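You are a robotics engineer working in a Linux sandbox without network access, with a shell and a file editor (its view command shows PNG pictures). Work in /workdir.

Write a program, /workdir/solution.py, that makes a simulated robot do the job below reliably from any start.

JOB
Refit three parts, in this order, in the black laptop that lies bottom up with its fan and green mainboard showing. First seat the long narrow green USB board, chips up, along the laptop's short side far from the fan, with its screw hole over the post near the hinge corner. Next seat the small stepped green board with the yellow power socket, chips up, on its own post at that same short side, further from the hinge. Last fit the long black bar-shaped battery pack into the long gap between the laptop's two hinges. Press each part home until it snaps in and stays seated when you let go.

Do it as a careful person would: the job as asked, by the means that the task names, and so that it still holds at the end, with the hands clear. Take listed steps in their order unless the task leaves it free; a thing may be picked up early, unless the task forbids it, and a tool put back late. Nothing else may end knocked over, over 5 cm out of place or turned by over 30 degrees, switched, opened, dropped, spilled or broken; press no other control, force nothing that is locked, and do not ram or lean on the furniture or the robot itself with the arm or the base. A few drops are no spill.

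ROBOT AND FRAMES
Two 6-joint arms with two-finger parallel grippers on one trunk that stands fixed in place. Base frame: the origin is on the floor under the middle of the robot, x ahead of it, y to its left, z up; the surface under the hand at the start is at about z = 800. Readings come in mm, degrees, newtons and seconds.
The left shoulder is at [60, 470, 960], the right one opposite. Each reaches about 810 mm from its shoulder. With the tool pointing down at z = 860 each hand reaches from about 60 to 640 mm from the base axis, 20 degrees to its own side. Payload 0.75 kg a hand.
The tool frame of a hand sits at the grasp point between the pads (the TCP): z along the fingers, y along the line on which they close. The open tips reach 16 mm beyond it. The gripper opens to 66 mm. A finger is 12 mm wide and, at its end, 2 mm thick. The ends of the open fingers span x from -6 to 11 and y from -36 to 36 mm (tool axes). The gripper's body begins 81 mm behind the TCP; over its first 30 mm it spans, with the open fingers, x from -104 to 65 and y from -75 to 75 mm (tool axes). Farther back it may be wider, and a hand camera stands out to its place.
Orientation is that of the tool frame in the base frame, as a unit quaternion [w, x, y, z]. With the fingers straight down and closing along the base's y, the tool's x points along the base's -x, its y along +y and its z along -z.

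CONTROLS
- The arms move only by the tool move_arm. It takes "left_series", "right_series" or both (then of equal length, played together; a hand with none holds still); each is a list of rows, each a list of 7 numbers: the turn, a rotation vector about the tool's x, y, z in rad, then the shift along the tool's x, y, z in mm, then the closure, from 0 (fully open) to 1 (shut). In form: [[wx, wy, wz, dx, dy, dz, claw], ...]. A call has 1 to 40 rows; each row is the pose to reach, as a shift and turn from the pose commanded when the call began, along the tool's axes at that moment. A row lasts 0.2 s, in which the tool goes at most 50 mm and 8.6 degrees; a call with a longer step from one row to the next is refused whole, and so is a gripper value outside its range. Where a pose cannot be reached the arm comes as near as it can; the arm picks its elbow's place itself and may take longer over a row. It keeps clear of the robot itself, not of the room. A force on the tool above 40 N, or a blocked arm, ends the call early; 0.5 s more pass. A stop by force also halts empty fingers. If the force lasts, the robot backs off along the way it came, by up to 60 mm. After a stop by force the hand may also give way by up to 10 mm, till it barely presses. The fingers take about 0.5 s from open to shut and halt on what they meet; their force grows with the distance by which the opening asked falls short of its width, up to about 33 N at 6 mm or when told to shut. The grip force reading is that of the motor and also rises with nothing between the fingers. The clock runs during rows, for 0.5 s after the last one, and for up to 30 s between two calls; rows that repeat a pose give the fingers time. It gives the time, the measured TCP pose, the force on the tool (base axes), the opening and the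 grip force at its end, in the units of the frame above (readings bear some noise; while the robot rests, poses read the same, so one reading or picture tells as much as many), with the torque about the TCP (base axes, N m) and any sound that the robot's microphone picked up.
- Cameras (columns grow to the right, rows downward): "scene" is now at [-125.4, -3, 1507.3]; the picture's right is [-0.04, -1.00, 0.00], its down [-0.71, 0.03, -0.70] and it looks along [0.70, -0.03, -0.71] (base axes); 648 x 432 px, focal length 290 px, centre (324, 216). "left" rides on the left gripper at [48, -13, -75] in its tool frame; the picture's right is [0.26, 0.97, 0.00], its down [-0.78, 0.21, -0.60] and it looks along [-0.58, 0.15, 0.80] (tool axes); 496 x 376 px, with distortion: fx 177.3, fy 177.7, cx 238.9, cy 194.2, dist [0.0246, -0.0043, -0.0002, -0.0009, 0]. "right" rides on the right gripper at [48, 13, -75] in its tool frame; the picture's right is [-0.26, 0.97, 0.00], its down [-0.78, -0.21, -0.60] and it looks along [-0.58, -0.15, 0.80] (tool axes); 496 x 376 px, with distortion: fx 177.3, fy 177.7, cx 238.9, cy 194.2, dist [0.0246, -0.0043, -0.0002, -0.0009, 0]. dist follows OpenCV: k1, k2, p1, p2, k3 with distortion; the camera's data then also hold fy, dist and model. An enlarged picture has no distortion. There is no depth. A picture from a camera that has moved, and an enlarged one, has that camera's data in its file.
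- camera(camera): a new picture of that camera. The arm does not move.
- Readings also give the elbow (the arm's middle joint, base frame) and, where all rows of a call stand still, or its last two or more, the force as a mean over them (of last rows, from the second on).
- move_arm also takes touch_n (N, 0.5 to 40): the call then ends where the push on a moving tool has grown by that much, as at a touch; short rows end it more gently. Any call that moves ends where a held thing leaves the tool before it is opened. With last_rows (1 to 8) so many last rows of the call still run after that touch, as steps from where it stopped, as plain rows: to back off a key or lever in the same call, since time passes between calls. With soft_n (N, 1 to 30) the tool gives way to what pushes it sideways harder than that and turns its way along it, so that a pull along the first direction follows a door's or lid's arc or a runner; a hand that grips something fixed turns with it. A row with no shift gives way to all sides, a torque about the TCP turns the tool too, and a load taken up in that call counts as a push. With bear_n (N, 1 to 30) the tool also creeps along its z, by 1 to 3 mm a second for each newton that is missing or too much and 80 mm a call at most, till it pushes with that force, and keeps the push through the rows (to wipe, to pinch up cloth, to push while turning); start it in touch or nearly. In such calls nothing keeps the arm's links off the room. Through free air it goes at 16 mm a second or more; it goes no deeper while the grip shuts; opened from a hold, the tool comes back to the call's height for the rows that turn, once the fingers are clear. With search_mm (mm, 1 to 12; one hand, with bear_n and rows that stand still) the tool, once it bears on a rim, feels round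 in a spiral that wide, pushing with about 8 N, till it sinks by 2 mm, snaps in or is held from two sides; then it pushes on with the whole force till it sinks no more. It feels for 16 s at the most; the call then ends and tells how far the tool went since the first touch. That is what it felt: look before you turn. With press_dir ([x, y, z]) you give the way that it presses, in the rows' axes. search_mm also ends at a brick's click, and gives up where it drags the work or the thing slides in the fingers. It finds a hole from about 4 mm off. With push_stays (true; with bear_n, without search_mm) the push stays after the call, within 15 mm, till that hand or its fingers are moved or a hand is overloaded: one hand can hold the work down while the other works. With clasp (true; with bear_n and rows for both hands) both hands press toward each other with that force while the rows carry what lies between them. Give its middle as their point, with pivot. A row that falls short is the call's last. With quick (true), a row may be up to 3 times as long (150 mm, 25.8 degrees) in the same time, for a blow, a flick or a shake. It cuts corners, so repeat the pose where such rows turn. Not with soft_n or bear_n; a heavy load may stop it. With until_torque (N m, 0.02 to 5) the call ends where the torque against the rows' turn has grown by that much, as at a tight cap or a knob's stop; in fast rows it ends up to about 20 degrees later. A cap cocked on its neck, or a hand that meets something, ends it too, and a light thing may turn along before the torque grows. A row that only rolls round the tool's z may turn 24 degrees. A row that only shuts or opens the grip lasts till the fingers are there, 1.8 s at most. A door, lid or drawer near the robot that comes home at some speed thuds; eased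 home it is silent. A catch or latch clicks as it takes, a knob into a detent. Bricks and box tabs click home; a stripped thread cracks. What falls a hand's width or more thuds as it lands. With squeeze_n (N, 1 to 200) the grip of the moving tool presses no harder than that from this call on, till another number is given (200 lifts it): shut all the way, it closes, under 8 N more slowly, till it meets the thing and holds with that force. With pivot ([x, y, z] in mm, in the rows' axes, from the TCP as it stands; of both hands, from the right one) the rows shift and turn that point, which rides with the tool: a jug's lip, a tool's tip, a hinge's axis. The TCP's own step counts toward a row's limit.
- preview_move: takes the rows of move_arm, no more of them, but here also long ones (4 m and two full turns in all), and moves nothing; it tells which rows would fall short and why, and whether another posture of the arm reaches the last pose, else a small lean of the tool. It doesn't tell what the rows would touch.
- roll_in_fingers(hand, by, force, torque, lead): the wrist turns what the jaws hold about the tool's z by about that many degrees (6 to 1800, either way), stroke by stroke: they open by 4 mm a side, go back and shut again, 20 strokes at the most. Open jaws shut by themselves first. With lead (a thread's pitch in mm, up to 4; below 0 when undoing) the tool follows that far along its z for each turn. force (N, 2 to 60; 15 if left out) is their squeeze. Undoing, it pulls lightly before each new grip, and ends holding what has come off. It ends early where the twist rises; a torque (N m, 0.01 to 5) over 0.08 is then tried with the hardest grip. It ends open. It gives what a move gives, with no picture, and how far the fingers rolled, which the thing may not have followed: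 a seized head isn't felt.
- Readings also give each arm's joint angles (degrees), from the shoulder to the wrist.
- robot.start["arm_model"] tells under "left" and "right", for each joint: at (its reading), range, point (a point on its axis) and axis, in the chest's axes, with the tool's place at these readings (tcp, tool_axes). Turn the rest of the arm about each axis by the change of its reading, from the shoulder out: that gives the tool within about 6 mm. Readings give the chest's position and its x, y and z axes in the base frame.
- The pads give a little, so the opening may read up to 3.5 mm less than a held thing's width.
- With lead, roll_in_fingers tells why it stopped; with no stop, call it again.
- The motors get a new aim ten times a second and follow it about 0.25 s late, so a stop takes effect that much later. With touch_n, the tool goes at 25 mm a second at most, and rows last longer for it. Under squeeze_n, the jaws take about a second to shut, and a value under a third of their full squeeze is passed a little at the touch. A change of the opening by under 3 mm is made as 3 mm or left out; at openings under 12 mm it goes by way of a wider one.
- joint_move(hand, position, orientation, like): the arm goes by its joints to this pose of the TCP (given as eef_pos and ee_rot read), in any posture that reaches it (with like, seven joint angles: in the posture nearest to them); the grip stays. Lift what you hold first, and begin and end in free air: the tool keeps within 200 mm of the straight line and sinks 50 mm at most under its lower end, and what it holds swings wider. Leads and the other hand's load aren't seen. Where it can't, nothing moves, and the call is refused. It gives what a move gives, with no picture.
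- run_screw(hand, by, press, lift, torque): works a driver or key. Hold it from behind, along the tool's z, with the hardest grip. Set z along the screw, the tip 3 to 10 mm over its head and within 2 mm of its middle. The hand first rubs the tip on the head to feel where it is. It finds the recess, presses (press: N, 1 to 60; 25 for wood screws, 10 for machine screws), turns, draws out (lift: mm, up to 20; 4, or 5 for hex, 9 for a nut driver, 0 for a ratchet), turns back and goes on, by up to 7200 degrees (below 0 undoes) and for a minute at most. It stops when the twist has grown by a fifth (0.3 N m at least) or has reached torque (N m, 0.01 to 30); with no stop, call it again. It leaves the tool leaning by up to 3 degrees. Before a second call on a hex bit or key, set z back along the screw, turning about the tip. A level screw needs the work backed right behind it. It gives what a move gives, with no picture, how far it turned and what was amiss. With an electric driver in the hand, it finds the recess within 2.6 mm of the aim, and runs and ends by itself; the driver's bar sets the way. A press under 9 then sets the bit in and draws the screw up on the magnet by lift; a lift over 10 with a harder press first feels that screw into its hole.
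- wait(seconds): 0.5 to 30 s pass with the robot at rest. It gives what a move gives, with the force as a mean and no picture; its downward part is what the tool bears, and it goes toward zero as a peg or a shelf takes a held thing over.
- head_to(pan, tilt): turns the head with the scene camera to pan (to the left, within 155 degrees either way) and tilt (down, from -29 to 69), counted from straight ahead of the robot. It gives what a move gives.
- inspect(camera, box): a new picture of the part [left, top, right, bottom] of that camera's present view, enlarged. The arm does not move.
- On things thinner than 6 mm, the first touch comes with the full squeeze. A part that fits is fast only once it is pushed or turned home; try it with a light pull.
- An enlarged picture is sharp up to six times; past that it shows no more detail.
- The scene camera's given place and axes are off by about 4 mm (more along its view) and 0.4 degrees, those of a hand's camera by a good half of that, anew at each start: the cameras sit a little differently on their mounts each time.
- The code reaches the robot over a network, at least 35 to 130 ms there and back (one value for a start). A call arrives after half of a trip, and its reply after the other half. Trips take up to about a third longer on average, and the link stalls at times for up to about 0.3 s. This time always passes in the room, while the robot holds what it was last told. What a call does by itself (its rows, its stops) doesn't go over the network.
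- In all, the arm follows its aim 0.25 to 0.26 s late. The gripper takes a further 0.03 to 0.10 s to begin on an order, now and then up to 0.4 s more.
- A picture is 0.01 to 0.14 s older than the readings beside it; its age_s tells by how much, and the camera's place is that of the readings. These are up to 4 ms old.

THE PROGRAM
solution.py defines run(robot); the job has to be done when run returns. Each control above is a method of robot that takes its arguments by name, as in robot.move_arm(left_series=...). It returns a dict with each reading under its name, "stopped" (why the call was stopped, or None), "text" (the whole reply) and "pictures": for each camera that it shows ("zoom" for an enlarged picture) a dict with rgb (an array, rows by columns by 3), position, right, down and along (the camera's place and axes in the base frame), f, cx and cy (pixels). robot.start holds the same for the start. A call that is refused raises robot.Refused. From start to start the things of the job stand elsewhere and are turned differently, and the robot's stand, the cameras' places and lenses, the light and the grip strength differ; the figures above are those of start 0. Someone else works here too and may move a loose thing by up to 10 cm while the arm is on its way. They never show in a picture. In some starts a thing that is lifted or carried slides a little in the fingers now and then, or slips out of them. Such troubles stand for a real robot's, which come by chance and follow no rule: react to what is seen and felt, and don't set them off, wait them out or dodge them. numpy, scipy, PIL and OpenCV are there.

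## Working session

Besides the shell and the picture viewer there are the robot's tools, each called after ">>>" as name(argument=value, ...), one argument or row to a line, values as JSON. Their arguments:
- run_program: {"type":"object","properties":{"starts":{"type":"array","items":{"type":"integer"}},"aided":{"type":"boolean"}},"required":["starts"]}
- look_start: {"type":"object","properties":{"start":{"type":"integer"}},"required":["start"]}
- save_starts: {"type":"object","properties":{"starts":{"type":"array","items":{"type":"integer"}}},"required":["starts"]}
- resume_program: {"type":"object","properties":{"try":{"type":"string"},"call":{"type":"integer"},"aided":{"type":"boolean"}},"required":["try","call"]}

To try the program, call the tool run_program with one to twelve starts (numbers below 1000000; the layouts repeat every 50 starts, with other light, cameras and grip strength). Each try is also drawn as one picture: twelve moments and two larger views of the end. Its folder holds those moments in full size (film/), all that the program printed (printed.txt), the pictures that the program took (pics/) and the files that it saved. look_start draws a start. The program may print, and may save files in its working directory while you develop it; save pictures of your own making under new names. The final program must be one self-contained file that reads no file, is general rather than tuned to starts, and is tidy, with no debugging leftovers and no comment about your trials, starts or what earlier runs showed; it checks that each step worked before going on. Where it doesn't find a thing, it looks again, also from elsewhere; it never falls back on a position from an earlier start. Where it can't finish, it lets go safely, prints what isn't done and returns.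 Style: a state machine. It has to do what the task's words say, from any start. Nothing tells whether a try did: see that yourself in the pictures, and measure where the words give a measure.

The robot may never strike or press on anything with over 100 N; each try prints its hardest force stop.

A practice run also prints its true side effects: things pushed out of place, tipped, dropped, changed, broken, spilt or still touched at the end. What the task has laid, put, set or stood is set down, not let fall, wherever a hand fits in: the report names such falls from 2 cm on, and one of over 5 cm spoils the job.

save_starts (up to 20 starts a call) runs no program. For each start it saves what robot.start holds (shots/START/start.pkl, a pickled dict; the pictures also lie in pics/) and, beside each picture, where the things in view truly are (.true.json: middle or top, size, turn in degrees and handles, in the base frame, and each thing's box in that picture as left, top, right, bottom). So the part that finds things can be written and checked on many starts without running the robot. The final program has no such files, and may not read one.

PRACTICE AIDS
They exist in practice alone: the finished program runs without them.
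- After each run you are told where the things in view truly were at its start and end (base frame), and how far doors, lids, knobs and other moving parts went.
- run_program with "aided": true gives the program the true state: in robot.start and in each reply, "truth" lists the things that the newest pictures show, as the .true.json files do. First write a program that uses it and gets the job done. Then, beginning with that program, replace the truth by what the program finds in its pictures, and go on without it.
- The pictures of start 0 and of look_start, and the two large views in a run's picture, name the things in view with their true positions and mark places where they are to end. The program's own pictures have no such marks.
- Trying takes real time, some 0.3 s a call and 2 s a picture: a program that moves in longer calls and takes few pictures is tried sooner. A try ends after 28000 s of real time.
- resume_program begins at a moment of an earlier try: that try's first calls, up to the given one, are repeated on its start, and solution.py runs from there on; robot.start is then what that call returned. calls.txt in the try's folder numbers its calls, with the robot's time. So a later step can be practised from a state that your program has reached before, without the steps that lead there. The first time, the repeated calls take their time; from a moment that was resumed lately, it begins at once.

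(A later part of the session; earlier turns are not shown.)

```bash
cd /workdir; cat src/a_head.py src/d_arm.py; cat src/x_debug.py
```

```text
"""Refits the USB board, the power socket board and the battery pack in the opened laptop.

The head camera finds the things. The hand cameras then measure part and laptop in one picture, by fitting drawings of
their edges, so that the arms' own errors drop out. A part counts as done when it was heard to snap in and is seen in
its seat with the hand off it. Lengths are in mm; a frame is a 4 x 4 matrix.
"""
import re

import cv2
import numpy as np
from scipy.spatial.transform import Rotation

TABLE = 800.0
inv = np.linalg.inv


class Trouble(Exception):
    """A step did not do what it should."""


# ---------------------------------------------------------------- frames

def rot(vector):
    return Rotation.from_rotvec(vector).as_matrix()


def rotvec(frame):
    return Rotation.from_matrix(frame[:3, :3]).as_rotvec()


def pose(position=(0, 0, 0), turn=np.eye(3)):
    frame = np.eye(4)
    frame[:3, :3], frame[:3, 3] = turn, position
    return frame


def flat(x, y, z, yaw=0.0):
    return pose((x, y, z), rot((0, 0, np.radians(yaw))))


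def up(height):
    return pose((0, 0, height))


def tilt(about_x, about_y):
    return pose(turn=rot(np.radians((about_x, 0, 0))) @ rot(np.radians((0, about_y, 0))))


def apply(frame, points):
    return np.asarray(points, float) @ frame[:3, :3].T + frame[:3, 3]


def heading(frame):
    return np.degrees(np.arctan2(frame[1, 0], frame[0, 0]))


def angle(frame):
    return np.degrees(np.linalg.norm(rotvec(frame)))


def blend(start, end, share):
    turn = start[:3, :3] @ rot(share * rotvec(inv(start) @ end))
    return pose(start[:3, 3] + share * (end[:3, 3] - start[:3, 3]), turn)


def corners(x0, x1, y0, y1, z0, z1):
    return np.array([(x, y, z) for x in (x0, x1) for y in (y0, y1) for z in (z0, z1)], float)


# ---------------------------------------------------------------- the robot

class Link:
    """The robot's controls, with a record of the snaps and pops that its microphone has heard."""

    def __init__(self, robot):
        self.robot, self.start, self.sounds = robot, robot.start, []

    def __call__(self, control, **arguments):
        try:
            reply = getattr(self.robot, control)(**arguments)
        except self.robot.Refused as refusal:
            raise Trouble(f"{control} was refused: {refusal}")
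        self.sounds += re.findall("snap|pop", str(reply.get("heard")))
        return reply

    def enlarge(self, name, camera, point, zoom):
        """An enlarged picture round a point, from the named camera that now has the given frame."""
        lens = self.start["pictures"][name]
        size = np.array(lens["rgb"].shape[1::-1])
        x, y, z = apply(inv(camera), point)
        half = size / zoom / 2
        middle = np.clip(np.array([x, y]) / max(z, 1) * lens["f"] + (lens["cx"], lens["cy"]), half, size - half)
        box = [int(edge) for edge in (*(middle - half), *(middle + half))]
        return Picture(self("inspect", camera=name, box=box)["pictures"]["zoom"])


TOE = np.array([-2.5, 0, 16])       # the fingertips' low corner, in tool axes
HEEL = np.array([-104, 0, -81])     # that of the gripper's body
FINGER_HULLS = (
    np.vstack([corners(-3.3, 8.3, -0.7, 2.6, 16.5, 16.5), corners(-21, 19, 3, 25, -35, -35)]),
    corners(-21, 22, 2, 29, -62, -31), corners(-30, 10, 2, 33, -85, -50))


def hand(toe, yaw, lean, roll=0):
    """A tool pose that leans, fingers first, toward yaw, with the camera in front and the tips' low corner at toe."""
    return flat(*toe, yaw) @ tilt(roll, -lean) @ tilt(180, 0) @ pose(-TOE)


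class Arm:
    """One arm: its kinematics, moves that lead the joints by their friction, and the hand's camera."""

    JOINTS = [0, 1, 3, 4, 5, 6]
    FRICTION = np.radians([0.12, 1.25, 0.4, 0.15, 0.2, 0.1])
    TREMOR = np.radians([0.08, 0.2, 0.25, 0.25, 0.2, 0.25])
    STIFFNESS = 1000 * np.array([100, 230, 230, 70, 80, 20])
    WEIGHTS = np.array([1, 1, 1, 200, 200, 200.0])

    def __init__(self, link, side):
        self.link, self.side = link, side
        model, chest = link.start["arm_model"][side], np.array(link.start["chest position"])
        self.zero, self.limits = np.radians(model["at"])[self.JOINTS], np.radians(model["range"])[self.JOINTS]
        self.pivots = np.array(model["point"])[self.JOINTS] + chest
        self.axes = np.array(model["axis"])[self.JOINTS]
        self.axes /= np.linalg.norm(self.axes, axis=1)[:, None]
        self.home = pose(model["tcp"] + chest, Rotation.from_matrix(np.transpose(model["tool_axes"])).as_matrix())
        self.note(link.start)
        self.aim, self.closure = self.joints.copy(), 0.0
        self.band = np.c_[np.zeros(6), self.FRICTION]
        self.doubt = np.array([np.diag([0.02, 0.25 * friction]) ** 2 for friction in self.FRICTION])
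        self.eye = inv(self.pose) @ camera_frame(link.start["pictures"][side])

    def forward(self, joints):
        """The tool's pose and its Jacobian."""
        frame, pivots, axes = np.eye(4), [], []
        for pivot, axis, turn in zip(self.pivots, self.axes, rot(self.axes * (joints - self.zero)[:, None])):
            pivots.append(apply(frame, pivot))
            axes.append(frame[:3, :3] @ axis)
            frame = frame @ pose(pivot - turn @ pivot, turn)
        frame = frame @ self.home
        return frame, np.vstack([np.cross(axes, frame[:3, 3] - np.array(pivots)).T, np.transpose(axes)])

    def solve(self, target, joints, rounds=40):
        """Joint angles for a tool pose near the given ones, or None."""
        for _ in range(rounds):
            frame, jacobian = self.forward(joints)
            miss = np.r_[target[:3, 3] - frame[:3, 3], rotvec(target @ inv(frame))] * self.WEIGHTS
            if np.abs(miss).max() < 0.01:
                return joints
            jacobian *= self.WEIGHTS[:, None]
            step = np.linalg.solve(jacobian.T @ jacobian + np.eye(6) * (1 + 0.05 * miss @ miss), jacobian.T @ miss)
            joints = np.clip(joints + step, *self.limits.T)
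        return None

    def bearing(self, point):
        """The direction from the shoulder to a point, in degrees."""
        x, y = point - self.pivots[1, :2]
        return np.degrees(np.arctan2(y, x))

    def posture(self, target):
        """Elbow-up joint angles for a tool pose, or None."""
        waist = np.radians(self.bearing(target[:2, 3])) * self.axes[0, 2]
        for roll in (0, -2.2, 2.2):
            joints = self.solve(target, np.array([waist, 0.6, 1.3, 0, 1.1, roll]), 80)
            if joints is not None and joints[4] > 0:
                return joints
        return None

    def bend(self, target):
        """The elbow's bend in degrees at a tool pose; 0 where it is out of reach."""
        joints = self.posture(target)
        return 0.0 if joints is None else np.degrees(joints[2])

    def above(self, target, height):
        """A tool pose that much higher, and nearer to the shoulder as far as the reach asks for it."""
        turn, least = np.radians(self.bearing(target[:2, 3])), min(self.bend(target) - 2, 45)
        for back in (0, 0.15, 0.3, 0.6):
            higher = pose(height * np.array([-back * np.cos(turn), -back * np.sin(turn), 1])) @ target
            if self.bend(higher) > max(least, 0):
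                break
        return higher

    def note(self, reply):
        self.opening = reply[self.side + "_grip_width"]
        self.force = np.array(reply.get(self.side + "_mean force", reply[self.side + "_wrist_force"]))
        joints = np.radians(reply[self.side + "_joint angles"])[self.JOINTS]
        frame, jacobian = self.forward(joints)
        self.joints = joints + np.linalg.pinv(jacobian[:3]) @ (reply[self.side + "_eef_pos"] - frame[:3, 3])
        self.pose = self.forward(self.joints)[0]

    def send(self, aims, rest=2):
        """Command a series of joint angles."""
        poses = [self.forward(self.aim)[0]]
        for aim in aims:
            last, target = poses[-1], self.forward(aim)[0]
            step = inv(last) @ target
            count = int(max(np.linalg.norm(step[:3, 3]) / 45, angle(step) / 8)) + 1
            poses += [blend(last, target, (k + 1) / count) for k in range(count)]
        poses += poses[-1:] * rest
        for first in range(0, len(poses) - 1, 40):
            steps = [inv(poses[first]) @ target for target in poses[first + 1:first + 41]]
            rows = [[*rotvec(step).tolist(), *step[:3, 3].tolist(), float(self.closure)] for step in steps]
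            reply = self.link("move_arm", **{self.side + "_series": rows})
            self.note(reply)
            if reply["stopped"]:
                self.aim = self.joints.copy()
                self.doubt[:, 0, 0] += (0.5 * self.FRICTION) ** 2
                raise Trouble(f"the {self.side} arm was stopped: {reply['stopped']}")
        self.aim = aims[-1]

    def follow(self, path):
        """Lead the joints along a series of angles, each by its friction band."""
        before, turned, way, aims = self.joints, self.joints, np.zeros(6), []
        for joints in path:
            moving = np.abs(joints - turned) > self.TREMOR / 4
            way, turned = np.where(moving, np.sign(joints - turned), way), np.where(moving, joints, turned)
            aims.append(joints + self.band[:, 0] + way * self.band[:, 1])
        self.send(aims)
        self.learn(self.joints - before, way)

    def learn(self, travel, way):
        """Update each joint's band (middle, half width) from how far it trails its command."""
        self.doubt[:, 0, 0] += (0.05 * np.abs(travel).max()) ** 2 + (self.TREMOR / 3) ** 2
        for k, (band, doubt) in enumerate(zip(self.band, self.doubt)):
            row = np.array([1, way[k]])
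            surprise = self.aim[k] - self.joints[k] - row @ band
            if way[k] and (abs(travel[k]) > 0.001 or surprise * way[k] > 0):
                gain = doubt @ row / (row @ doubt @ row + self.TREMOR[k] ** 2)
                band += gain * surprise
                doubt -= np.outer(gain, row @ doubt)
        self.band[:, 1] = np.clip(self.band[:, 1], 0.4 * self.FRICTION, 2 * self.FRICTION)

    def move(self, target, step=25.0):
        """Go straight to a tool pose."""
        change = inv(self.pose) @ target
        count = int(max(np.linalg.norm(change[:3, 3]) / step, angle(change) / min(7, step))) + 1
        path = [self.joints]
        for k in range(count):
            path.append(self.solve(blend(self.pose, target, (k + 1) / count), path[-1]))
            if path[-1] is None:
                raise Trouble("the way is out of reach")
        self.follow(path[1:])

    def swing(self, target):
        """Go through free air to a far or much turned tool pose."""
        goal = self.posture(target)
        if goal is None:
            raise Trouble("the place is out of reach")
        count = int(np.max(np.abs(goal - self.joints) / np.radians([4, 4, 4, 7, 7, 7]))) + 1
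        self.follow(np.linspace(self.joints, goal, count + 1)[1:])

    def nudge(self, target):
        """A small step toward a tool pose that leaves alone the joints that would gain little."""
        weights = np.array([1, 1, 0.6, 50, 50, 50])
        jacobian = self.forward(self.joints)[1] * weights[:, None]
        miss = np.r_[target[:3, 3] - self.pose[:3, 3], rotvec(target @ inv(self.pose))] * weights
        options = []
        for choice in range(64):
            used = jacobian * [choice >> k & 1 for k in range(6)]
            step = np.linalg.solve(used.T @ used + 100 * np.eye(6), used.T @ miss)
            options.append((np.sum((miss - used @ step) ** 2) + 0.25 * np.sum((used * self.TREMOR) ** 2), step))
        self.follow([self.joints + min(options, key=lambda option: option[0])[1]])

    def settle(self, target):
        """Go to a tool pose and correct until the readings agree with it."""
        for _ in range(6):
            miss = target[:3, 3] - self.pose[:3, 3]
            if np.hypot(*miss[:2]) < 0.7 and abs(miss[2]) < 2 and angle(inv(self.pose) @ target) < 0.8:
                break
            if np.linalg.norm(miss) > 5:
                self.move(target, step=10)
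            else:
                self.nudge(target)

    def lean_on(self, aim, force):
        """Add to a command what makes the joints' springs give this force at the tool."""
        self.send([aim + self.forward(self.joints)[1][:3].T @ force / self.STIFFNESS], rest=3)

    def grip(self, opening):
        self.closure = max(1 - opening / 66, 0)
        self.send([self.aim], rest=5)

    def look(self, point, zoom):
        """An enlarged picture round a point, with the fingers masked."""
        picture = self.link.enlarge(self.side, self.pose @ self.eye, point, zoom)
        picture.camera = self.pose @ self.eye
        for hull in FINGER_HULLS:
            for side in (1, -1):
                picture.hide(apply(self.pose, (hull + (0, self.opening / 2, 0)) * (1, side, 1)))
        return picture

    def calibrate(self):
        """Measure where the camera sits relative to the open fingertips; tells whether they were clearly seen."""
        picture = self.link.enlarge(self.side, self.eye, (2.5, 0, 14), 2.2)
        picture.camera = self.eye
        share, tips = refine(picture, Fingers(self.opening), np.eye(4), (3, 3, 3, 0.1, 0.1, 0.1),
                             reaches=(24, 18, 12, 8, 5, 3, 2))
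        if share > 0.7:
            self.eye = inv(tips) @ self.eye
        return share > 0.7


import pickle, time, builtins
np.set_printoptions(suppress=True, precision=2, linewidth=200)
_log=open('log.txt','w',buffering=1); FITS=[]; NPIC=[0]; TNOW=[0]
def dbg(*a): builtins.print(*a,file=_log)
def print(*a): builtins.print(*a); dbg('>>>',*a)
def six(T): return np.r_[T[:3,3],np.degrees(rotvec(T))].round(2)
def _wrap(cls,name,after=None,before=None):
    f=getattr(cls,name)
    def g(self,*a,**k):
        if before: before(self,*a,**k)
        r=f(self,*a,**k)
        if after: after(self,r,*a,**k)
        return r
    g.__name__=name; setattr(cls,name,g)
def _pic(self,r,data): self.rgb=data['rgb']; NPIC[0]+=1; self.n=NPIC[0]; self.im=None
_wrap(Picture,'__init__',_pic)
def _call(self,r,control,**k):
    TNOW[0]=r.get('t',TNOW[0])
    o=[l for l in r['text'].split('\n') if not l.startswith(('left_','chest ','head pan','right_','t:','right joints','left joints','stops so'))] if control=='move_arm' else []
    if o or r.get('heard') or r.get('stopped'): dbg('   !!',TNOW[0],control,o,r.get('heard'),r.get('stopped'))
_wrap(Link,'__call__',_call)
def draw(picture, model, place, im=None, k=1):
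    if im is None: im = cv2.resize((255*(picture.rgb/255)**.7*(.6+.4*picture.mask[...,None])).astype(np.uint8), None, fx=k, fy=k, interpolation=cv2.INTER_CUBIC)
    place=inv(picture.camera)@place
    f = edges(picture, model, place, 2)
    if f is None: return im
    seen, targets, across, strength = f
    px = picture.pixels(apply(place, model.points[seen])); miss = np.linalg.norm(targets - px, axis=1)
    for p, m, s in zip(px, miss, strength):
        u,v=np.round((p+.5)*k-.5).astype(int)
        im[max(v-(k>1),0):v+1,max(u-(k>1),0):u+1]=((0,255,255) if m<1 and s>.05 else (255,0,0))
    return im
_refine=refine; LAST=[]
def refine(picture,model,*a,**k):
    r=_refine(picture,model,*a,**k); LAST.append(r); return r
_find=Thing.match; SH={}
def _f(self,picture,guess,*a,**k):
    LAST.clear(); t=time.time()
    try:
        share,place=_find(self,picture,guess,*a,**k); return share,place
    finally:
        SH[self.name]='%.2f'%share+('*%d'%len(LAST) if len(LAST)>1 else '')
        if share!=LAST[0][0] or share<.65: dbg('      search',self.name,picture.n,np.round([l[0] for l in LAST],2),'off',six(inv(guess)@place),'%.1fs'%(time.time()-t))
        picture.im=draw(picture,self.model,place,picture.im); cv2.putText(picture.im,str(picture.n),(4,30),0,.5,(255,0,255),1)
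        cv2.imwrite('v%03d.jpg'%picture.n,picture.im[...,::-1],[1,90])
        FITS.append((picture.n,self.name,share,inv(picture.camera)@place,picture.f,picture.centre,np.packbits(picture.mask)))
Thing.match=_f
for _s in 'prepare survey approach grasp carry land release inspect press next_part recover finish lay_down seek plan'.split():
    if hasattr(Job,_s): _wrap(Job,_s,before=lambda self,_s=_s: dbg('==',_s,TNOW[0],self.todo[0].name if self.todo else ''))
_wrap(Job,'spot',lambda self,r,thing,*a: dbg('spot',thing.name,NPIC[0],six(self.surveyed[thing]) if r else None,SH.get(thing.name)))
_wrap(Job,'plan',lambda self,r: self.grasp_pose is not None and dbg('plan',self.arm.side,'lean %d'%round(np.degrees(np.arccos(-self.grasp_pose[2,2]))),self.relayed,[round(self.arm.bend(f@self.grasp_pose)) for f in (self.place,self.seat)]))
def _sg(self,r,**k):
    A=self.arm; dbg(NPIC[0],'g',SH[self.part.name],(apply(inv(self.place)@A.pose,TOE)-self.part.toe).round(1),six(inv(r[0])@A.pose)[3:].round(1),'F',A.force,A.opening)
_wrap(Job,'sight_grasp',_sg)
def _sb(self,r,*a,**k):
    A=self.arm; e=inv(self.seat)@self.place; c=self.part.hulls[0].mean(0)
    dbg(NPIC[0],'s',SH[self.part.name],SH['laptop'],(apply(e,c)-c).round(1),six(e)[3:].round(1),'mis %.1f'%r[0],'toe',apply(inv(self.place)@A.pose,TOE).round(1),'F',A.force,A.opening)
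_wrap(Job,'sight_both',_sb)
_wrap(Arm,'lean_on',lambda self,r,aim,force: dbg('   push',round(np.linalg.norm(force)),'F',self.force,apply(self.pose,TOE).round(1)))
_wrap(Arm,'calibrate',lambda self,r: dbg('cal',self.side,r,'%.2f'%LAST[-1][0],six(LAST[-1][1])))
_run=run
def run(robot):
    try: _run(robot)
    finally: pickle.dump(FITS,open('fits.pkl','wb')); dbg('end',TNOW[0])
```

```bash
cd /workdir; cat src/b_shapes.py src/c_vision.py; cat lg sm; cat dev/reach.py; ls runs | tail -30
```

```text
# ---------------------------------------------------------------- drawings
# A shape is (kind, tone against its surroundings, height, numbers). Paths run anticlockwise round what has that tone.
# Laptop: origin under its middle, x away from the hinges, y toward the fan. The parts' axes are those of the laptop
# once they are seated; the origin lies under a board's screw hole and under the middle of the battery's bar.

TABS = (109.4, 92.4, 76.4, 58.5, 40.5, 25.5, 11.5, -5.5, -22.4, -42.4, -60.4, -78.4, -96.4, -111.4)
LAPTOP_SHAPES = [
    # metal plates with their holes, slots and tape
    ("path", "light", 10.1, -87.2, -146, -87.2, -164.4, -15.1, -164.4, -15.1, -131),
    ("path", "light", 10.1, -15.15, -125, -15.2, -30),
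    ("path", "light", 10.1, 44.8, -109, 44.8, -38.2, 0.6, -38.2, 0.65, -118),
    ("path", "light", 10.1, 18, -122.35, 44.8, -122.35),
    ("path", "light", 10.2, 46, -142.8, 55.85, -142.3, 55.85, -136.1, -0.3, -136.15, -0.3, -164.35, 10.9, -164.35,
     10.9, -156.35, 19.7, -156.35, 19.7, -164.35, 33.85, -164.35, 33.85, -146),
    ("path", "light", 10.2, 46, -121.35, 55.85, -121.3, 55.85, -110.15, 46, -110.1),
    *[("disc", "dark", 10.3, x, y, 1.5) for x, y in ((25.8, -159.25), (5.8, -159.25), (50.75, -139.2), (50.75, -114.25))],
    *[("box", "dark", 10.05, x - 3.3, x + 3.3, y - 1.2, y + 1.2)
      for x in (-35.25, -53.7, -72.2) for y in (-56.4, -75.35, -94.35, -113.3)],
    *[("disc", "dark", 10.2, x, y, 1.25) for x in (-35.2, -72.2) for y in (-65.9, -103.8)],
    ("box", "dark", 10.1, -83.2, -80.4, 40.65, 52.35),
    ("box", "dark", 10.6, 31.65, 38.2, -121.3, -115.1),
    ("box", "dark", 11.2, -48.15, -40.2, -133.25, -121.35),
    ("path", "dark", 10.2, 16.8, -97.8, 24.25, -114.45, 30, -111.9, 22.1, -94.25),
    # the row of tabs along the battery gap
    *[("disc", "dark", 10.4, -88.25, y, 1.45) for y in TABS],
    *[("path", "light", 10.5, -90.8, y + 2.5, -90.8, y - 2.5) for y in TABS],
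    *[("path", "light", 10.05, -85.3, a - 5, -85.3, b + 5) for a, b in zip(TABS, TABS[1:])],
    # stickers, hinge plate, posts
    ("loop", "light", 9.7, 96.4, -150.3, 79.8, -151.15, 79.6, -146.9, 59.35, -147.95, 59.85, -157.5, 73.9, -156.8,
     74.1, -161.05, 96.9, -159.85),
    ("loop", "light", 9.8, 79.8, -64.65, 69.85, -65.5, 71.65, -85.75, 81.55, -84.9),
    ("box", "light", 17.15, -99.6, -84.5, -141.85, -123.4),
    ("disc", "light", 11.3, -6.25, -151.25, 1.3),
    *[("disc", "light", z, x, y, 1.95) for x, y, z in (
        (-78.15, -142.35, 12.5), (-101.15, -156.35, 12.5), (-4.75, -159.25, 12.5), (9.8, -149.75, 14.4),
        (16.8, -164.75, 10.25), (40.75, -143.85, 14.4), (70.75, -115.2, 16.9))],
    # mainboard and fan
    *[("disc", "light", 13.7, *disc) for disc in (
        (-44.85, 55.05, 2.85), (-47.8, 3.55, 2.85), (81.4, -2.35, 4.45), (34.45, 80.55, 2.85), (-70.8, 62, 3.1),
        (-22.4, 68.05, 3.05), (16.15, -3.4, 4.3), (-72.75, -18.4, 2.85))],
    *[("box", "light", 15.35, *box) for box in (
        (-66.45, -58.3, 61.7, 66.2), (-71.6, -62.95, -10.05, -5.95), (-25.4, -5.2, -6.9, -2))],
    ("loop", "light", 13.8, 39.2, 68.5, 27.2, 68.85, 25.9, 25.65, 37.7, 25.15),
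    ("loop", "light", 13.8, 51.1, 58.45, 41.5, 57.8, 44.85, 10.65, 54.35, 11.3),
    ("box", "light", 13.7, 28.35, 37.85, -7, 21.25),
    ("disc", "dark", 18.8, -33.5, 110.95, 23.55),
]
USB_SHAPES = [
    ("disc", "light", 1.0, 0, 0, 3.45), ("disc", "dark", 1.0, 0, 0, 1.1),
    ("disc", "light", 1.0, 73.5, -16.85, 4.25), ("disc", "dark", 1.0, 73.5, -16.85, 1.05),
    ("box", "light", 1.75, 68.5, 75.65, -11.85, -5.65),
    ("path", "light", 1.1, 57, -20.95, 66.15, -20.9, 69, -13.8, 66.15, -11.75, 66.1, -5.7, 55.7, -5.75),
    ("loop", "light", 1.0, -0.8, 4.95, -4.15, 6.6, -4.2, 3.3),
    ("box", "light", 2.75, 7.35, 21.15, 0, 6.05), ("box", "light", 2.75, 23, 30.45, 0, 6.05),
    ("path", "light", 1.0, 10, -23.7, 32.4, -23.65, 32.4, -17),
    ("path", "light", 1.0, 31.6, -17, 31.6, -22.8, 10, -22.85),
    ("box", "light", 5.5, -16, -1.85, -26.65, -12.15),
    ("box", "light", 1.8, -25.8, -22.6, -15.1, -12.9), ("box", "light", 1.8, -22.7, -21.35, -18.5, -16.25),
    ("box", "light", 1.55, -18.7, -16.45, -8.5, -6.65),
    ("path", "green", 0.8, 57, -22.1, 78.3, -22, 78.3, -4.55, 37.25, -4.65, 37.15, 8.25, -5.6, 8.1, -5.6, -3.85,
     -32, -3.95, -32.05, -10.15, -28.1, -10.25, -28.05, -22.2, -18, -22.2),
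    ("path", "green", 0.8, 0, -24.1, 44, -24.1),
]
JACK_SHAPES = [
    ("disc", "light", 5.35, 0, 0, 2.85), ("disc", "dark", 5.35, 0, 0, 1.1),
    ("disc", "light", 5.3, -31.5, -8.5, 1.95), ("disc", "light", 5.3, -36, -8.5, 1.95),
    ("disc", "light", 5.4, -13.1, -2.5, 1.45),
    ("box", "light", 6.05, -34, -28.5, -16.15, -11.45), ("box", "dark", 6.4, -33.15, -29.35, -15.3, -12.25),
    ("box", "light", 6.25, -3.05, 1.1, -6.45, -2.85),
    ("box", "brown", 6.8, -19.2, -10.6, -0.2, 2.75),
    ("box", "warm", 5.8, -38.05, -20.9, -24.1, -19.4),
    ("path", "green", 5.15, -19.8, -18.85, -18, -11.45, -13, -7, 4.05, -7, 4.05, 3.75, -21.1, 3.7, -22.05, -3.35,
     -39.05, -3.4, -38.95, -18.7),
]
BATTERY_SHAPES = [
    # the outlines of the words on the label
    ("disc", "light", 18.1, -0.95, 17.25, 1.75),
    *[("path", "light", 18.1, *path) for path in (
        (1.65, 54.35, -2.7, 56.1), (-2.65, 50.2, -2.65, 30.8), (0.75, 31, 0.7, 46.5), (-2.2, 30.75, 0.2, 30.6),
        (1.7, 26.75, -2.7, 26.7, -2.75, 23.7), (-2.6, 12.2, 0.2, 12.2), (-2.7, 10.2, -2.7, 7.2),
        (1.6, -2.8, -2.65, -4.7), (-2.6, -5.7, 1.65, -7.5),
        (-2.7, -9, -2.65, -21.75, -1.55, -22.55, 1, -22.55, 1.8, -21.5, 1.75, -10), (0.7, -24.35, -2.6, -24.3),
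        (-2.6, -36.55, 0.2, -36.55), (-2.65, -39, -2.7, -45.2), (1.85, -45, 1.85, -39), (1.65, -46.65, -2.6, -48.05),
        (-2.6, -55.8, 0.2, -55.8))],
    # the slots of the plug
    *[("path", "dark", 10.8, 20.3, y - 0.5, 24.7, y - 0.5) for y in np.linspace(3.9, 22.05, 8)],
    *[("path", "dark", 10.8, 24.7, y + 0.5, 20.3, y + 0.5) for y in np.linspace(3.9, 22.05, 8)],
]


# ---------------------------------------------------------------- seeing

TONES = {"light": (0, 1), "dark": (0, -1), "green": (1, 1), "brown": (1, -1), "warm": (2, 1)}   # plane, sign


def trace(kind, numbers, spacing):
    """Points and outward normals along the border of a flat shape."""
    if kind == "disc":
        x, y, radius = numbers
        turns = np.linspace(0, 2 * np.pi, max(8, int(2 * np.pi * radius / spacing)), endpoint=False)
        normals = np.c_[np.cos(turns), np.sin(turns)]
        return normals * radius + (x, y), normals
    if kind == "box":
        x0, x1, y0, y1 = numbers
        numbers = (x0, y0, x1, y0, x1, y1, x0, y1)
    knots = np.reshape(numbers, (-1, 2)).astype(float)
    if kind != "path":
        knots = np.vstack([knots, knots[0]])
    points, normals = [], []
    for a, b in zip(knots, knots[1:]):
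        length = np.linalg.norm(b - a)
        count = max(1, round(length / spacing))
        points.append(a + np.outer((np.arange(count) + 1) / (count + 1), b - a))
        normals.append(np.tile(np.array([b[1] - a[1], a[0] - b[0]]) / length, (count, 1)))
    return np.vstack(points), np.vstack(normals)


class Model:
    """A drawing as points on its edges."""

    def __init__(self, shapes, spacing):
        rows = np.array([(*point, z, *normal, 0, *TONES[tone]) for kind, tone, z, *numbers in shapes
                         for point, normal in zip(*trace(kind, numbers, spacing))])
        self.points, self.normals = rows[:, :3], rows[:, 3:6]
        self.tangents = np.cross((0, 0, 1), self.normals)
        self.channel, self.sign = rows[:, 6].astype(int), rows[:, 7]
        self.centre = self.points.mean(axis=0)
        self.radius = np.linalg.norm(self.points - self.centre, axis=1).max()


class Fingers:
    """The outline of the open fingertips as the hand's camera sees it, in tool axes."""

    def __init__(self, opening):
        y = opening / 2
        lines = np.array([[(9.97, y + 6.92, 4), (7.5, y + 1.89, 16)], [(7.5, y, 16), (-2.5, y, 16)],
                          [(-2.5, y, 16), (-9.26, y + 1.8, -4)]])
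        lines = np.vstack([lines, lines[:, ::-1] * (1, -1, 1)])
        share = np.linspace(0.05, 0.95, 24)[:, None]
        self.points = np.vstack([a + share * (b - a) for a, b in lines])
        self.tangents = np.repeat([(b - a) / np.linalg.norm(b - a) for a, b in lines], len(share), axis=0)
        self.channel, self.sign = np.zeros(len(self.points), int), -np.ones(len(self.points))
        self.centre = self.points.mean(axis=0)


def camera_frame(data):
    axes = np.transpose([data["right"], data["down"], data["along"]])
    return pose(data["position"], Rotation.from_matrix(axes).as_matrix())


class Picture:
    """An enlarged picture as planes of brightness, greenness and warmth, with a mask of what may be used."""

    def __init__(self, data):
        self.camera = camera_frame(data)
        self.f, self.centre = data["f"], np.array([data["cx"], data["cy"]]) - 0.5
        red, green, blue = cv2.split(cv2.GaussianBlur(data["rgb"].astype(np.float32), (0, 0), 0.6))
        grey = 0.3 * red + 0.55 * green + 0.15 * blue + 15
        self.planes = cv2.merge([grey, 2.5 * (green - red), red - blue])
        self.mask = np.zeros(grey.shape, np.uint8)
        self.mask[3:-3, 3:-3] = 1

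    def pixels(self, points):
        """Of points in the camera's frame."""
        return points[..., :2] / np.maximum(points[..., 2:], 1.0) * self.f + self.centre

    def hide(self, points):
        """Mask the hull of points in the base frame."""
        pixels = np.clip(self.pixels(apply(inv(self.camera), points)), -2e4, 2e4)
        cv2.fillConvexPoly(self.mask, cv2.convexHull(pixels.astype(np.int32)), 0)

    def shows(self, pixels):
        u, v = np.round(pixels).astype(int).T
        rows, columns = self.mask.shape
        return self.mask[np.clip(v, 0, rows - 1), np.clip(u, 0, columns - 1)] > 0


def edges(picture, model, place, reach):
    """Look across each visible edge of the model, at place in the camera's frame, for the picture's edge."""
    points = apply(place, model.points)
    pixels = picture.pixels(points)
    seen = np.flatnonzero(picture.shows(pixels) & (points[:, 2] > 20))
    if len(seen) < 40:
        return None
    points, pixels = points[seen], pixels[seen]
    along = picture.pixels(points + 0.1 * model.tangents[seen] @ place[:3, :3].T) - pixels
    along /= np.linalg.norm(along, axis=1)[:, None]
    across = np.c_[-along[:, 1], along[:, 0]]
    steps = np.arange(-reach - 2, reach + 2.01, 0.5)
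    profile = 0
    for shift in (-0.8, 0, 0.8):
        grid = ((pixels + shift * along)[:, None] + steps[:, None] * across[:, None]).astype(np.float32)
        profile += cv2.remap(picture.planes, grid, None, cv2.INTER_LINEAR, borderMode=cv2.BORDER_REPLICATE)
    index, channel = np.arange(len(seen)), model.channel[seen]
    profile /= profile[..., :1].mean(axis=1, keepdims=True)
    slopes = (profile[:, :-4] + profile[:, 1:-3] - profile[:, 3:-1] - profile[:, 4:]) / 2
    slope = slopes[index, :, channel] * model.sign[seen, None]
    slope += 0.4 * np.abs(slopes[..., 0]) * (channel[:, None] > 0)     # a colour edge may be lighter on either side
    steps = steps[3:-3]
    left, middle, right = slope[:, :-2], slope[:, 1:-1], slope[:, 2:]
    peaks = (middle >= left) & (middle > right) & (middle > 0)
    merit = peaks * np.sqrt(np.abs(middle)) * np.exp(-(steps / reach) ** 2)
    best = merit.argmax(axis=1)
    a, b, c = left[index, best], middle[index, best], right[index, best]
    offset = steps[best] + 0.25 * np.clip((c - a) / np.maximum(2 * b - a - c, 1e-6), -1, 1)
    return seen, pixels + offset[:, None] * across, across, b * peaks[index, best]


def refine(picture, model, place, spread, prior=None, reaches=(6, 4, 3, 2, 2)):
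    """Fit a model's place to the picture's edges; gives the share of its visible edges that match, and the place.

    spread (three mm, three degrees, in the model's axes) tells how far it is likely to be from prior.
    """
    stiffness = 1 / np.r_[spread[:3], np.radians(spread[3:])] ** 2
    pivot, view = pose(model.centre), inv(picture.camera)
    prior, place = view @ (place if prior is None else prior), view @ place
    for reach in reaches:
        found = edges(picture, model, place, reach)
        if found is None:
            return 0.0, picture.camera @ place
        seen, targets, across, strength = found
        trust = strength ** 2 / (strength ** 2 + 0.01)
        for scale in (reach / 2, reach / 3, reach / 4):
            points = apply(place, model.points[seen])
            miss = ((targets - picture.pixels(points)) * across).sum(axis=1)
            pull = np.c_[across, -(across * points[:, :2]).sum(axis=1) / points[:, 2]] * picture.f / points[:, 2:]
            pull = pull @ place[:3, :3]
            jacobian = np.c_[pull, np.cross(model.points[seen] - model.centre, pull)]
            weight = trust / (1 + (miss / scale) ** 2) ** 2 / (2 * scale) ** 2
            back = inv(place @ pivot) @ prior @ pivot
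            step = np.linalg.solve(jacobian.T * weight @ jacobian + np.diag(stiffness),
                                   jacobian.T @ (weight * miss) + stiffness * np.r_[back[:3, 3], rotvec(back)])
            place = place @ pivot @ pose(step[:3], rot(step[3:])) @ inv(pivot)
    return np.sum(trust * (np.abs(miss) < 1.0)) / (len(seen) + 5), picture.camera @ place


def edge_directions(picture, plane, half, grain):
    """Unit gradients of the picture as it would look laid flat on a plane (in the camera's frame)."""
    grid = np.array([[grain, 0, -half * grain], [0, grain, -half * grain], [0, 0, 0], [0, 0, 1]])
    lens = np.array([[picture.f, 0, picture.centre[0]], [0, picture.f, picture.centre[1]], [0, 0, 1]])
    warp, size = lens @ (plane @ grid)[:3], (2 * half + 1,) * 2
    smooth = cv2.GaussianBlur(picture.planes, (0, 0), max(0.3, 0.45 * grain * picture.f / max(plane[2, 3], 60)))
    top = cv2.warpPerspective(smooth, warp, size, flags=cv2.INTER_LINEAR | cv2.WARP_INVERSE_MAP,
                              borderMode=cv2.BORDER_REPLICATE)
    column, row = np.meshgrid(*[np.arange(size[0])] * 2)
    valid = cv2.warpPerspective(picture.mask, warp, size, flags=cv2.WARP_INVERSE_MAP)
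    valid = cv2.erode(valid * (warp[2, 0] * column + warp[2, 1] * row + warp[2, 2] > 20), None)
    level = 8 * cv2.blur(top[..., 0], (5, 5))[..., None]
    dx, dy = cv2.Sobel(top, cv2.CV_32F, 1, 0) / level, cv2.Sobel(top, cv2.CV_32F, 0, 1) / level
    scale = valid[..., None] / np.sqrt(dx * dx + dy * dy + 0.06 ** 2)
    return dx * scale, dy * scale


def search(picture, model, place, span, turn, grain, keep=3):
    """The likeliest places within span (mm) and turn (degrees) of a place, in its plane."""
    plane = place @ pose(model.centre)
    reach = int(span / grain)
    half = reach + int(1.2 * model.radius / grain) + 4
    dx, dy = edge_directions(picture, inv(picture.camera) @ plane, half, grain)
    eye = (inv(plane) @ picture.camera)[:3, 3]
    matches, results = {}, []
    for yaw in np.linspace(-turn, turn, 2 * int(np.radians(turn) * model.radius / grain / 2.5 + 1) + 1):
        turned = flat(0, 0, 0, yaw)
        points, normals = apply(turned, model.points - model.centre), apply(turned, model.normals)
        points = eye + (points - eye) * eye[2] / (eye[2] - points[:, 2:])
        cells = np.clip(np.round(points[:, :2] / grain).astype(int) + half - reach, 0, 2 * (half - reach))
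        sectors = np.round(np.arctan2(normals[:, 1], normals[:, 0]) * 8 / np.pi + 8 * (model.sign > 0)) % 16
        total = np.zeros((2 * reach + 1,) * 2, np.float32)
        for (u, v), key in zip(cells, zip(sectors * np.pi / 8, model.channel)):
            if key not in matches:
                match = np.maximum(dx[..., key[1]] * np.cos(key[0]) + dy[..., key[1]] * np.sin(key[0]), 0) ** 3
                match = match.astype(np.float32) + cv2.dilate(match.astype(np.float32), None)
                matches[key] = match - 0.7 * cv2.blur(match, (15, 15))
            total += matches[key][v:v + 2 * reach + 1, u:u + 2 * reach + 1]
        for _ in range(keep):
            _, score, _, (u, v) = cv2.minMaxLoc(total)
            results.append((score, (u - reach) * grain, (v - reach) * grain, yaw))
            cv2.circle(total, (u, v), 4, -1e6, -1)
    best = []
    for _, x, y, yaw in sorted(results, reverse=True):
        if len(best) < keep and all(np.hypot(x - a, y - b) > 4 * grain or 20 < abs(yaw - c) < 340 for a, b, c in best):
            best.append((x, y, yaw))
    return [plane @ flat(x, y, 0, yaw) @ pose(-model.centre) for x, y, yaw in best]
#!/bin/bash
# lg run start from to
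sed 's/  */ /g; s/\[ /[/g; s/ \]/]/g; s/\. / /g; s/\.\]/]/g; s/power socket board/jack/; s/battery pack/bat/; s/USB board/usb/' runs/$1_start$2/log.txt | cut -c1-150 | awk -v a="$3" -v b="$4" 'a==""||$0~a{p=1} p&&b!=""&&$0~b{exit} p'
#!/bin/bash
# sm run starts : short summary of landings
r=$1; shift
for s in "$@"; do echo "#### $s"; ./lg $r $s | awk '
/ s /{last=$0; n++; next}
/ g /{lastg=$0; ng++; next}
/^ push/{ if(last!=""){print "  ("n") "last; last="";n=0}; p=p" "$2":"substr($6,1,length($6)-1); next}
/heard/{p=p" *"$(NF-1)"*"; next}
/^ search|^cal|^== (prepare|plan|approach|grasp|land|release|next|survey|inspect|finish)/{ if($0~/release|next/&&last!=""){print "  ("n") "last; last="";n=0}; if(p!=""){print "   push"p; p=""}; next}
/^spot/{ if($0~/None/) print; next}
{ if(p!=""){print "   push"p; p=""}; if(last!=""){print "  ("n") "last; last="";n=0}; if($0~/carry/){print "  ("ng") "lastg; ng=0} else print}' | sed 's/ mis [0-9.]*//' | cut -c1-130; done
import sys,pickle,json; sys.path.insert(0,'/tmp')
import numpy as np
exec(''.join(open(f'/workdir/src/{n}.py').read() for n in 'a_head b_shapes c_vision d_arm e_job'.split()))
class R: pass
def layout(s):
    r=R(); r.start=pickle.load(open(f'/workdir/shots/{s}/start.pkl','rb'))
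    T={}
    for c in ('scene','left','right'):
        for t in json.load(open(f'/workdir/shots/{s}/pics/000_{c}.true.json'))['things']: T[t['name']]=t
    link=Link(r); arms={k:Arm(link,k) for k in ('left','right')}
    P={}
    if 'opened laptop' in T:
        t=T['opened laptop']; P['lap']=flat(*t['centre'][:2],800,t['yaw']+90)
    for k,n,c in (('usb','usb board',(23,-9.5)),('jack','power jack board',(-17.5,-10.3)),('bat','laptop battery pack',(8,0))):
        if n in T: t=T[n]; P[k]=flat(*t['centre'][:2],800,t['yaw']+90)@pose((-c[0],-c[1],0))
    if 'usb' not in P and 'jack' in P: P['usb']=pose((-118-17.5-23,-7-.8,0))@P['jack']
    if 'jack' not in P and 'usb' in P: P['jack']=pose((118+17.5+23,7+.8,0))@P['usb']
    return arms,P
if __name__=='__main__':
  for s in range(20):
    arms,P=layout(s); A=arms['right']; U,J,B=PARTS
    if 'lap' not in P: print(s,'?'); continue
    L=P['lap']
    def b(A,f,p,toe,lean,roll=0,yaw=None): return '%3d'%A.bend(f@hand(toe,p.yaw if yaw is None else yaw,lean,roll))
    print('%2d'%s,'lap %3d %3d %3d'%(L[0,3],L[1,3],heading(L)),'usb',*[b(A,L@U.seat,U,U.toe,l) for l in (35,41)],'up',b(A,up(25)@L@U.seat,U,U.toe,41),'spot',b(A,L@U.seat,U,U.spot,41),b(A,L@U.seat,U,U.spot,41,0,30),'| jack pick',*[b(A,P['jack'],J,J.toe,l) for l in (35,41)] if 'jack' in P else '',
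      'seat',*[b(A,L@J.seat,J,J.toe,l) for l in (35,41)],'up',b(A,up(22)@L@J.seat,J,J.toe,41),'roll',b(A,L@J.seat,J,J.toe,41,6),b(A,L@J.seat,J,J.toe,41,-6),'left',b(arms['left'],L@J.seat,J,J.toe,41),'| bat',*[b(arms['left'],L@B.seat,B,B.toe,l) for l in (25,35)])
016_start5
017_start0
017_start1
017_start10
017_start11
017_start12
017_start2
017_start3
017_start4
017_start6
017_start7
017_start8
017_start9
018_start5
019_start0
019_start1
019_start3
019_start5
020_start1
021_start0
021_start14
021_start16
021_start3
022_start15
023_start11
023_start12
023_start16
023_start18
023_start4
023_start5
```

```bash
cd /workdir; ./sm 023 18 5 4 11 12 | cut -c1-220 | head -150
```

```text
#### 18
spot bat 12 None 0.30*10
plan right lean 35 False [88, 57]
  (7) 22 g 0.84 [-0.6 -0.1 0.3] [-0 -0.2 -0.3] F [-2.88 -1.84 5.22] 13.0
  (7) 29 s 0.86 0.95 [0.5 -0 1] [0 -0.3 0.2] toe [-9.6 -19.5 3] F [-3.44 -6.12 4.82] 13.0
  (1) 30 s 0.86 0.95 [0.1 0.1 -0.3] [-0.2 -0.1 0.4] toe [-9.4 -21.4 27.1] F [1.14 1.57 -8.05] 33.0
== press 64.4 usb
  (1) 31 s 0.87 0.96 [0 0 -0.3] [-0.4 0 0.5] toe [25.6 -10.5 12.6] F [4.58 7.59 -0.19] 33.0
   push 4:8.59 *snap* 7:12.52 2:10.15
  (1) 32 s 0.88 0.94 [-0.1 0 -0.2] [-0.2 -0 0.4] toe [29.5 -7.3 30] F [4.5 7.12 -7.74] 33.0
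plan right lean 41 True [51, 30]
== lay_down 121.3 jack
== recover 136.7 jack
plan left lean 41 False [60, 42]
  (17) 57 g 0.82 [-0.2 -0 -0.3] [-0 -0.2 -0.2] F [0.75 -0.36 0.1] 19.4
  (4) 61 s 0.71*10 0.79 [-0.3 0 2.2] [0.5 0.3 0.1] toe [-29.9 -13.7 3.8] F [-14.51 19.02 3.95] 19.4
  (1) 62 s 0.75*10 0.75*10 [0.2 0.2 1.5] [0.1 -1 -0.5] toe [-30.7 -14.9 28.1] F [8.39 -11.14 -6.81] 40.4
== press 198.1 jack
  (1) 63 s 0.77*10 0.73*10 [0.4 0.3 1.3] [0.2 -1.5 -0.7] toe [-20.5 -8.6 21.5] F [16.14 -20.5 -6.65] 40.4
   push 4:9.42 *snap* 7:13 2:8.86
  (1) 64 s 0.73*10 0.70*10 [-0.1 -0.1 0.4] [-0.2 -0.2 0.9] toe [-18.9 -10.9 31.5] F [2.64 -3.52 -8.15] 40.0
plan left lean 25 False [114, 92]
  (8) 73 g 0.82 [-0.2 -0.4 -0.7] [-0.6 -0.3 -0.1] F [-5.36 4.35 4.97] 19.0
  (5) 78 s 0.78*10 0.86 [0.4 0 2.9] [-0.3 0.8 -0.2] toe [-0.2 -5.3 6.9] F [-7.51 5.81 4.15] 18.8
   push 4:7.04 7:8.44 10:13.41 13:15.92 16:16.99 *snap* 19:17.87 2:2.43
  (1) 79 s 0.61*10 0.86 [1.8 0.2 1.9] [0.2 -1.9 0.1] toe [1.8 -7.5 35] F [-1.94 0.98 -0.15] 45.6
>>> All three parts are seated.
end 299.2
#### 5
spot bat 12 None 0.35*10
plan right lean 35 False [116, 93]
  (7) 22 g 0.84 [0.8 -0.1 0.2] [-0.3 0 0.2] F [-0.82 -1.33 5.43] 13.0
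  (4) 26 s 0.82 0.93 [0.2 -0.1 1] [0 0 0.6] toe [-8.3 -19.5 2.9] F [-4.69 -9.73 5.44] 13.0
  (1) 27 s 0.82 0.94 [0.1 -0 -0.1] [-0.2 0.2 0.7] toe [-8 -18.6 26.9] F [-1.26 -3.25 -0.73] 33.0
== press 61.7 usb
  (1) 28 s 0.83 0.94 [0.1 -0 -0.2] [-0.6 0.2 0.7] toe [28.3 -10.3 16.6] F [-7.3 -12.91 3.52] 33.0
   push *snap* 4:12.69 2:10.6
  (1) 29 s 0.84 0.94 [-0 0 -0.2] [-0.4 0 0.7] toe [28.7 -10.2 23.2] F [0.53 -0.04 0.43] 33.0
plan right lean 35 False [89, 83]
  (6) 36 g 0.78*10 [-0.7 -0.1 -0.3] [1.3 0.3 0.1] F [-8.53 -8.9 4.38] 19.5
  (5) 41 s 0.75*10 0.83 [0.9 -0.2 3.4] [-0.8 -0.6 -0.6] toe [-30.3 -13.9 2.8] F [-7.44 -12.04 3.14] 19.5
  (1) 42 s 0.85 0.82 [0.4 -0 1.7] [-0 -1.2 0.9] toe [-29.4 -15.2 30.5] F [0.36 -0.13 0.03] 40.5
== press 125.7 jack
  (1) 43 s 0.85 0.80 [0.5 0.1 1.3] [-0.2 -1.6 0.8] toe [-21.2 -11.4 20.1] F [-0.01 -1.07 -2.24] 40.5
   push 4:10.68 *snap* 7:13.98 2:9.47
  (1) 44 s 0.81 0.79 [-0.1 0 0] [-0.4 -0.4 -0.9] toe [-20.9 -10 30] F [0.88 0.42 0.36] 40.0
plan left lean 25 False [127, 101]
  (8) 53 g 0.82 [-0.4 0.2 0.1] [-0.2 -0.1 -0.1] F [-3.79 2.61 5.04] 18.8
  (11) 64 s 0.88 0.93 [0.2 0.2 3.4] [0.4 0.6 -0.4] toe [-0.3 -4.8 7.7] F [-2.24 1.12 -3.08] 18.7
   push 4:1.84 7:1.61 10:4.02 13:5.87 16:8.92 19:12.48 22:15.35 *snap* 25:15.57 2:-4.12
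  (1) 65 s 0.84*4 0.95 [1.7 0.4 1.2] [-1.4 -3.8 0.2] toe [0.5 -5.7 34.2] F [-2.04 2.32 -8.89] 45.6
>>> All three parts are seated.
end 234.6
#### 4
spot bat 12 None 0.32*10
plan right lean 35 False [101, 76]
  (8) 23 g 0.87 [-0.6 -0.1 -0.8] [0.4 -0.8 0.3] F [-4.32 -4.88 5.36] 13.0
  (5) 28 s 0.85 0.94 [0.3 -0.3 1] [-0.4 0.3 0.2] toe [-9.6 -19.5 1.8] F [-9.94 -10.35 4.87] 13.0
  (1) 29 s 0.81 0.95 [0.3 -0.2 -0.3] [-0 -0.1 0.2] toe [-9 -18.6 27.7] F [-2.13 -2.03 -8.74] 33.0
== press 54.4 usb
  (1) 30 s 0.86 0.95 [0.2 -0.2 -0.2] [-0.4 0 0.2] toe [28.7 -11.4 16.2] F [6.09 5.24 -0.75] 33.0
   push 4:8.19 *snap* 7:12.42 2:8.38
  (1) 31 s 0.86 0.95 [0 0 -0.3] [-0.2 0.1 0.2] toe [30 -8.4 28.9] F [14.91 13.97 -5.17] 33.0
plan right lean 41 False [71, 44]
  (6) 38 g 0.81 [-0.2 -0.1 0.6] [-0.5 0.3 -0.2] F [-4.61 -4.05 4.18] 19.4
  (4) 42 s 0.78*10 0.82 [-0.2 -0 1.5] [-0.5 0.5 -0.3] toe [-29.6 -13.8 3.6] F [-15.46 -14.76 3.78] 19.4
  (1) 43 s 0.83 0.80 [-0 0 1.3] [0.1 -2 -0.2] toe [-28.3 -13 28.4] F [-2.12 -2.58 -8.79] 40.4
== press 114.4 jack
  (1) 44 s 0.86 0.85 [-0.1 -0 1.4] [-0.3 -2.5 -0.1] toe [-19.9 -10.6 22] F [3.12 1.59 -2.41] 40.4
   push *snap* 4:9.31 2:8.19
  (1) 45 s 0.79 0.85 [-0 0 0] [-0.3 -0.2 -0.3] toe [-23 -9.5 26.9] F [2.18 1.46 -7.35] 40.0
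plan left lean 25 False [111, 73]
  (8) 54 g 0.81 [-0.1 0.5 -0.2] [0.1 0.1 -0] F [-3.63 1.84 5.58] 19.0
  (12) 66 s 0.80 0.87 [1 -0.6 1.5] [-0 0.4 0.2] toe [-0.1 -4.4 11.5] F [14.07 -8.94 3.57] 18.7
   push 4:5.71 7:7.45 10:9.39 13:12.73 16:14.36 *snap* 19:13.63 2:1.93
  (1) 67 s 0.69*10 0.89 [1.8 0.2 1.2] [-0.5 -3.9 0.2] toe [0.5 -3.1 33.9] F [1.65 -0.64 -8.12] 45.7
>>> All three parts are seated.
end 209.9
#### 11
plan right lean 35 False [110, 81]
  (6) 17 g 0.84 [0.6 -0.1 1.2] [0 0.2 0.1] F [-1.46 -0.83 5.6] 12.9
  (6) 23 s 0.78*10 0.93 [-0.2 0.5 1.2] [0.3 -0.1 0.2] toe [-8.3 -19.5 3.8] F [0.92 1.03 5] 12.9
  (1) 24 s 0.77*10 0.93 [-0.1 0.3 -0] [-0.2 0.2 0.1] toe [-10.6 -19.6 30.7] F [4.96 2.71 -7.68] 33.1
== press 57.8 usb
  (1) 25 s 0.79 0.93 [-0 0.3 -0.2] [-0.5 0.2 0.1] toe [27.5 -11.6 15.6] F [-7.81 -5.18 -1.55] 33.1
   push 4:8.97 *snap* 7:12.76 2:10.18
  (1) 26 s 0.79 0.93 [0 0.1 -0.2] [-0.3 0.3 0.1] toe [27.9 -9.6 23.1] F [7.33 5.51 -7.26] 33.1
plan right lean 41 False [80, 48]
  (8) 35 g 0.76*10 [-0.6 -0.2 -1.4] [2.2 0.3 -0.2] F [5.9 5.21 -0.21] 19.6
  (14) 49 s 0.73*10 0.79 [-0.7 -1 6.1] [-0.9 -0.2 -0.3] toe [-30 -13.6 1] F [-14.57 -8.58 -3] 19.6
  (1) 50 s 0.80 0.81 [-0.2 -0.3 1.8] [-0 -1.3 0.7] toe [-28 -13.4 32.5] F [-0.9 -0.51 -7.66] 39.5
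== press 139.3 jack
>>> press: the way is out of reach
== recover 139.3 jack
plan right lean 41 False [46, 46]
  (1) 58 s 0.77*10 0.80*4 [-0.5 -0.4 3] [-2.4 -2.4 0.4] toe [-30.2 -19.2 60.6] F [-7.4 -5.33 3.53] 39.5
== press 171.4 jack
>>> press: the way is out of reach
== recover 171.4 jack
plan right lean 41 False [49, 49]
  (1) 66 s 0.76*10 0.81 [-0.4 -0.4 2.8] [-2.5 -2.4 0.4] toe [-24 -17.1 63.7] F [-11.02 -7.59 2.27] 39.5
== press 200.3 jack
>>> press: the way is out of reach
== recover 200.3 jack
plan right lean 41 False [48, 48]
  (1) 74 s 0.76*10 0.81*4 [-0.5 -0.5 3.2] [-2.4 -2.5 0.5] toe [-23.1 -20.7 63.9] F [-26.85 -16.4 -0.31] 39.5
== press 228.8 jack
>>> press: the way is out of reach
== recover 228.8 jack
plan right lean 41 False [46, 46]
  (1) 82 s 0.78*10 0.80*4 [-0.4 -0.4 2.7] [-2.4 -2.5 0.4] toe [-28.3 -19.9 58] F [2.37 1.36 4.28] 39.5
== press 257.4 jack
>>> press: the way is out of reach
== recover 257.4 jack
plan right lean 41 False [49, 49]
  (1) 90 s 0.77*10 0.81 [-0.5 -0.4 2.9] [-2.5 -2.6 0.3] toe [-26.8 -16.3 64.5] F [-11.12 -6.9 2.44] 39.5
== press 285.8 jack
>>> press: the way is out of reach
== recover 285.8 jack
plan right lean 41 False [48, 48]
  (1) 98 s 0.78 0.81*4 [-0.4 -0.4 2.8] [-2.5 -2.5 0.4] toe [-23.6 -18.2 63.1] F [-21.04 -13.39 -0.04] 39.5
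== press 314.1 jack
>>> press: the way is out of reach
== recover 314.1 jack
plan right lean 41 False [46, 46]
  (1) 106 s 0.77*10 0.80*4 [-0.4 -0.4 2.9] [-2.4 -2.4 0.5] toe [-29.9 -18.6 58.7] F [7.5 5.36 4.95] 39.5
== press 342.5 jack
>>> press: the way is out of reach
== recover 342.5 jack
plan right lean 41 False [49, 49]
  (1) 114 s 0.76*10 0.81 [-0.6 -0.4 3.3] [-2.4 -2.5 0.3] toe [-27.2 -16.5 62.8] F [-11.42 -7.12 2.23] 39.5
== press 370.8 jack
>>> press: the way is out of reach
== recover 370.8 jack
plan right lean 41 False [48, 48]
  (1) 122 s 0.77*10 0.81*4 [-0.4 -0.4 3] [-2.5 -2.6 0.4] toe [-23.1 -18.6 63.4] F [-18.9 -11.75 0.94] 39.5
== press 399.0 jack
>>> press: the way is out of reach
== recover 399.0 jack
>>> Not done: jack, bat
end 411.8
#### 12
spot bat 12 None 0.28*10
plan right lean 35 False [101, 75]
  (6) 21 g 0.87 [-1.7 -0.1 -1.1] [0.6 -0.3 0.1] F [-7.85 -8.28 4.02] 13.2
 !! 39.1 move_arm ['stopped in row 5 (right hand): the held thing left the tool; the commanded pose is now the measured one'] None
  (0) 21 g 0.87 [-1.7 -0.1 -1.1] [0.6 -0.3 0.1] F [-7.85 -8.28 4.02] 13.2
== recover 39.1 usb
plan right lean 35 False [101, 75]
  (6) 36 g 0.85 [-0.1 -0.1 -0.7] [-0.4 -0 -0.1] F [-9.61 -10.02 3.92] 13.2
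```

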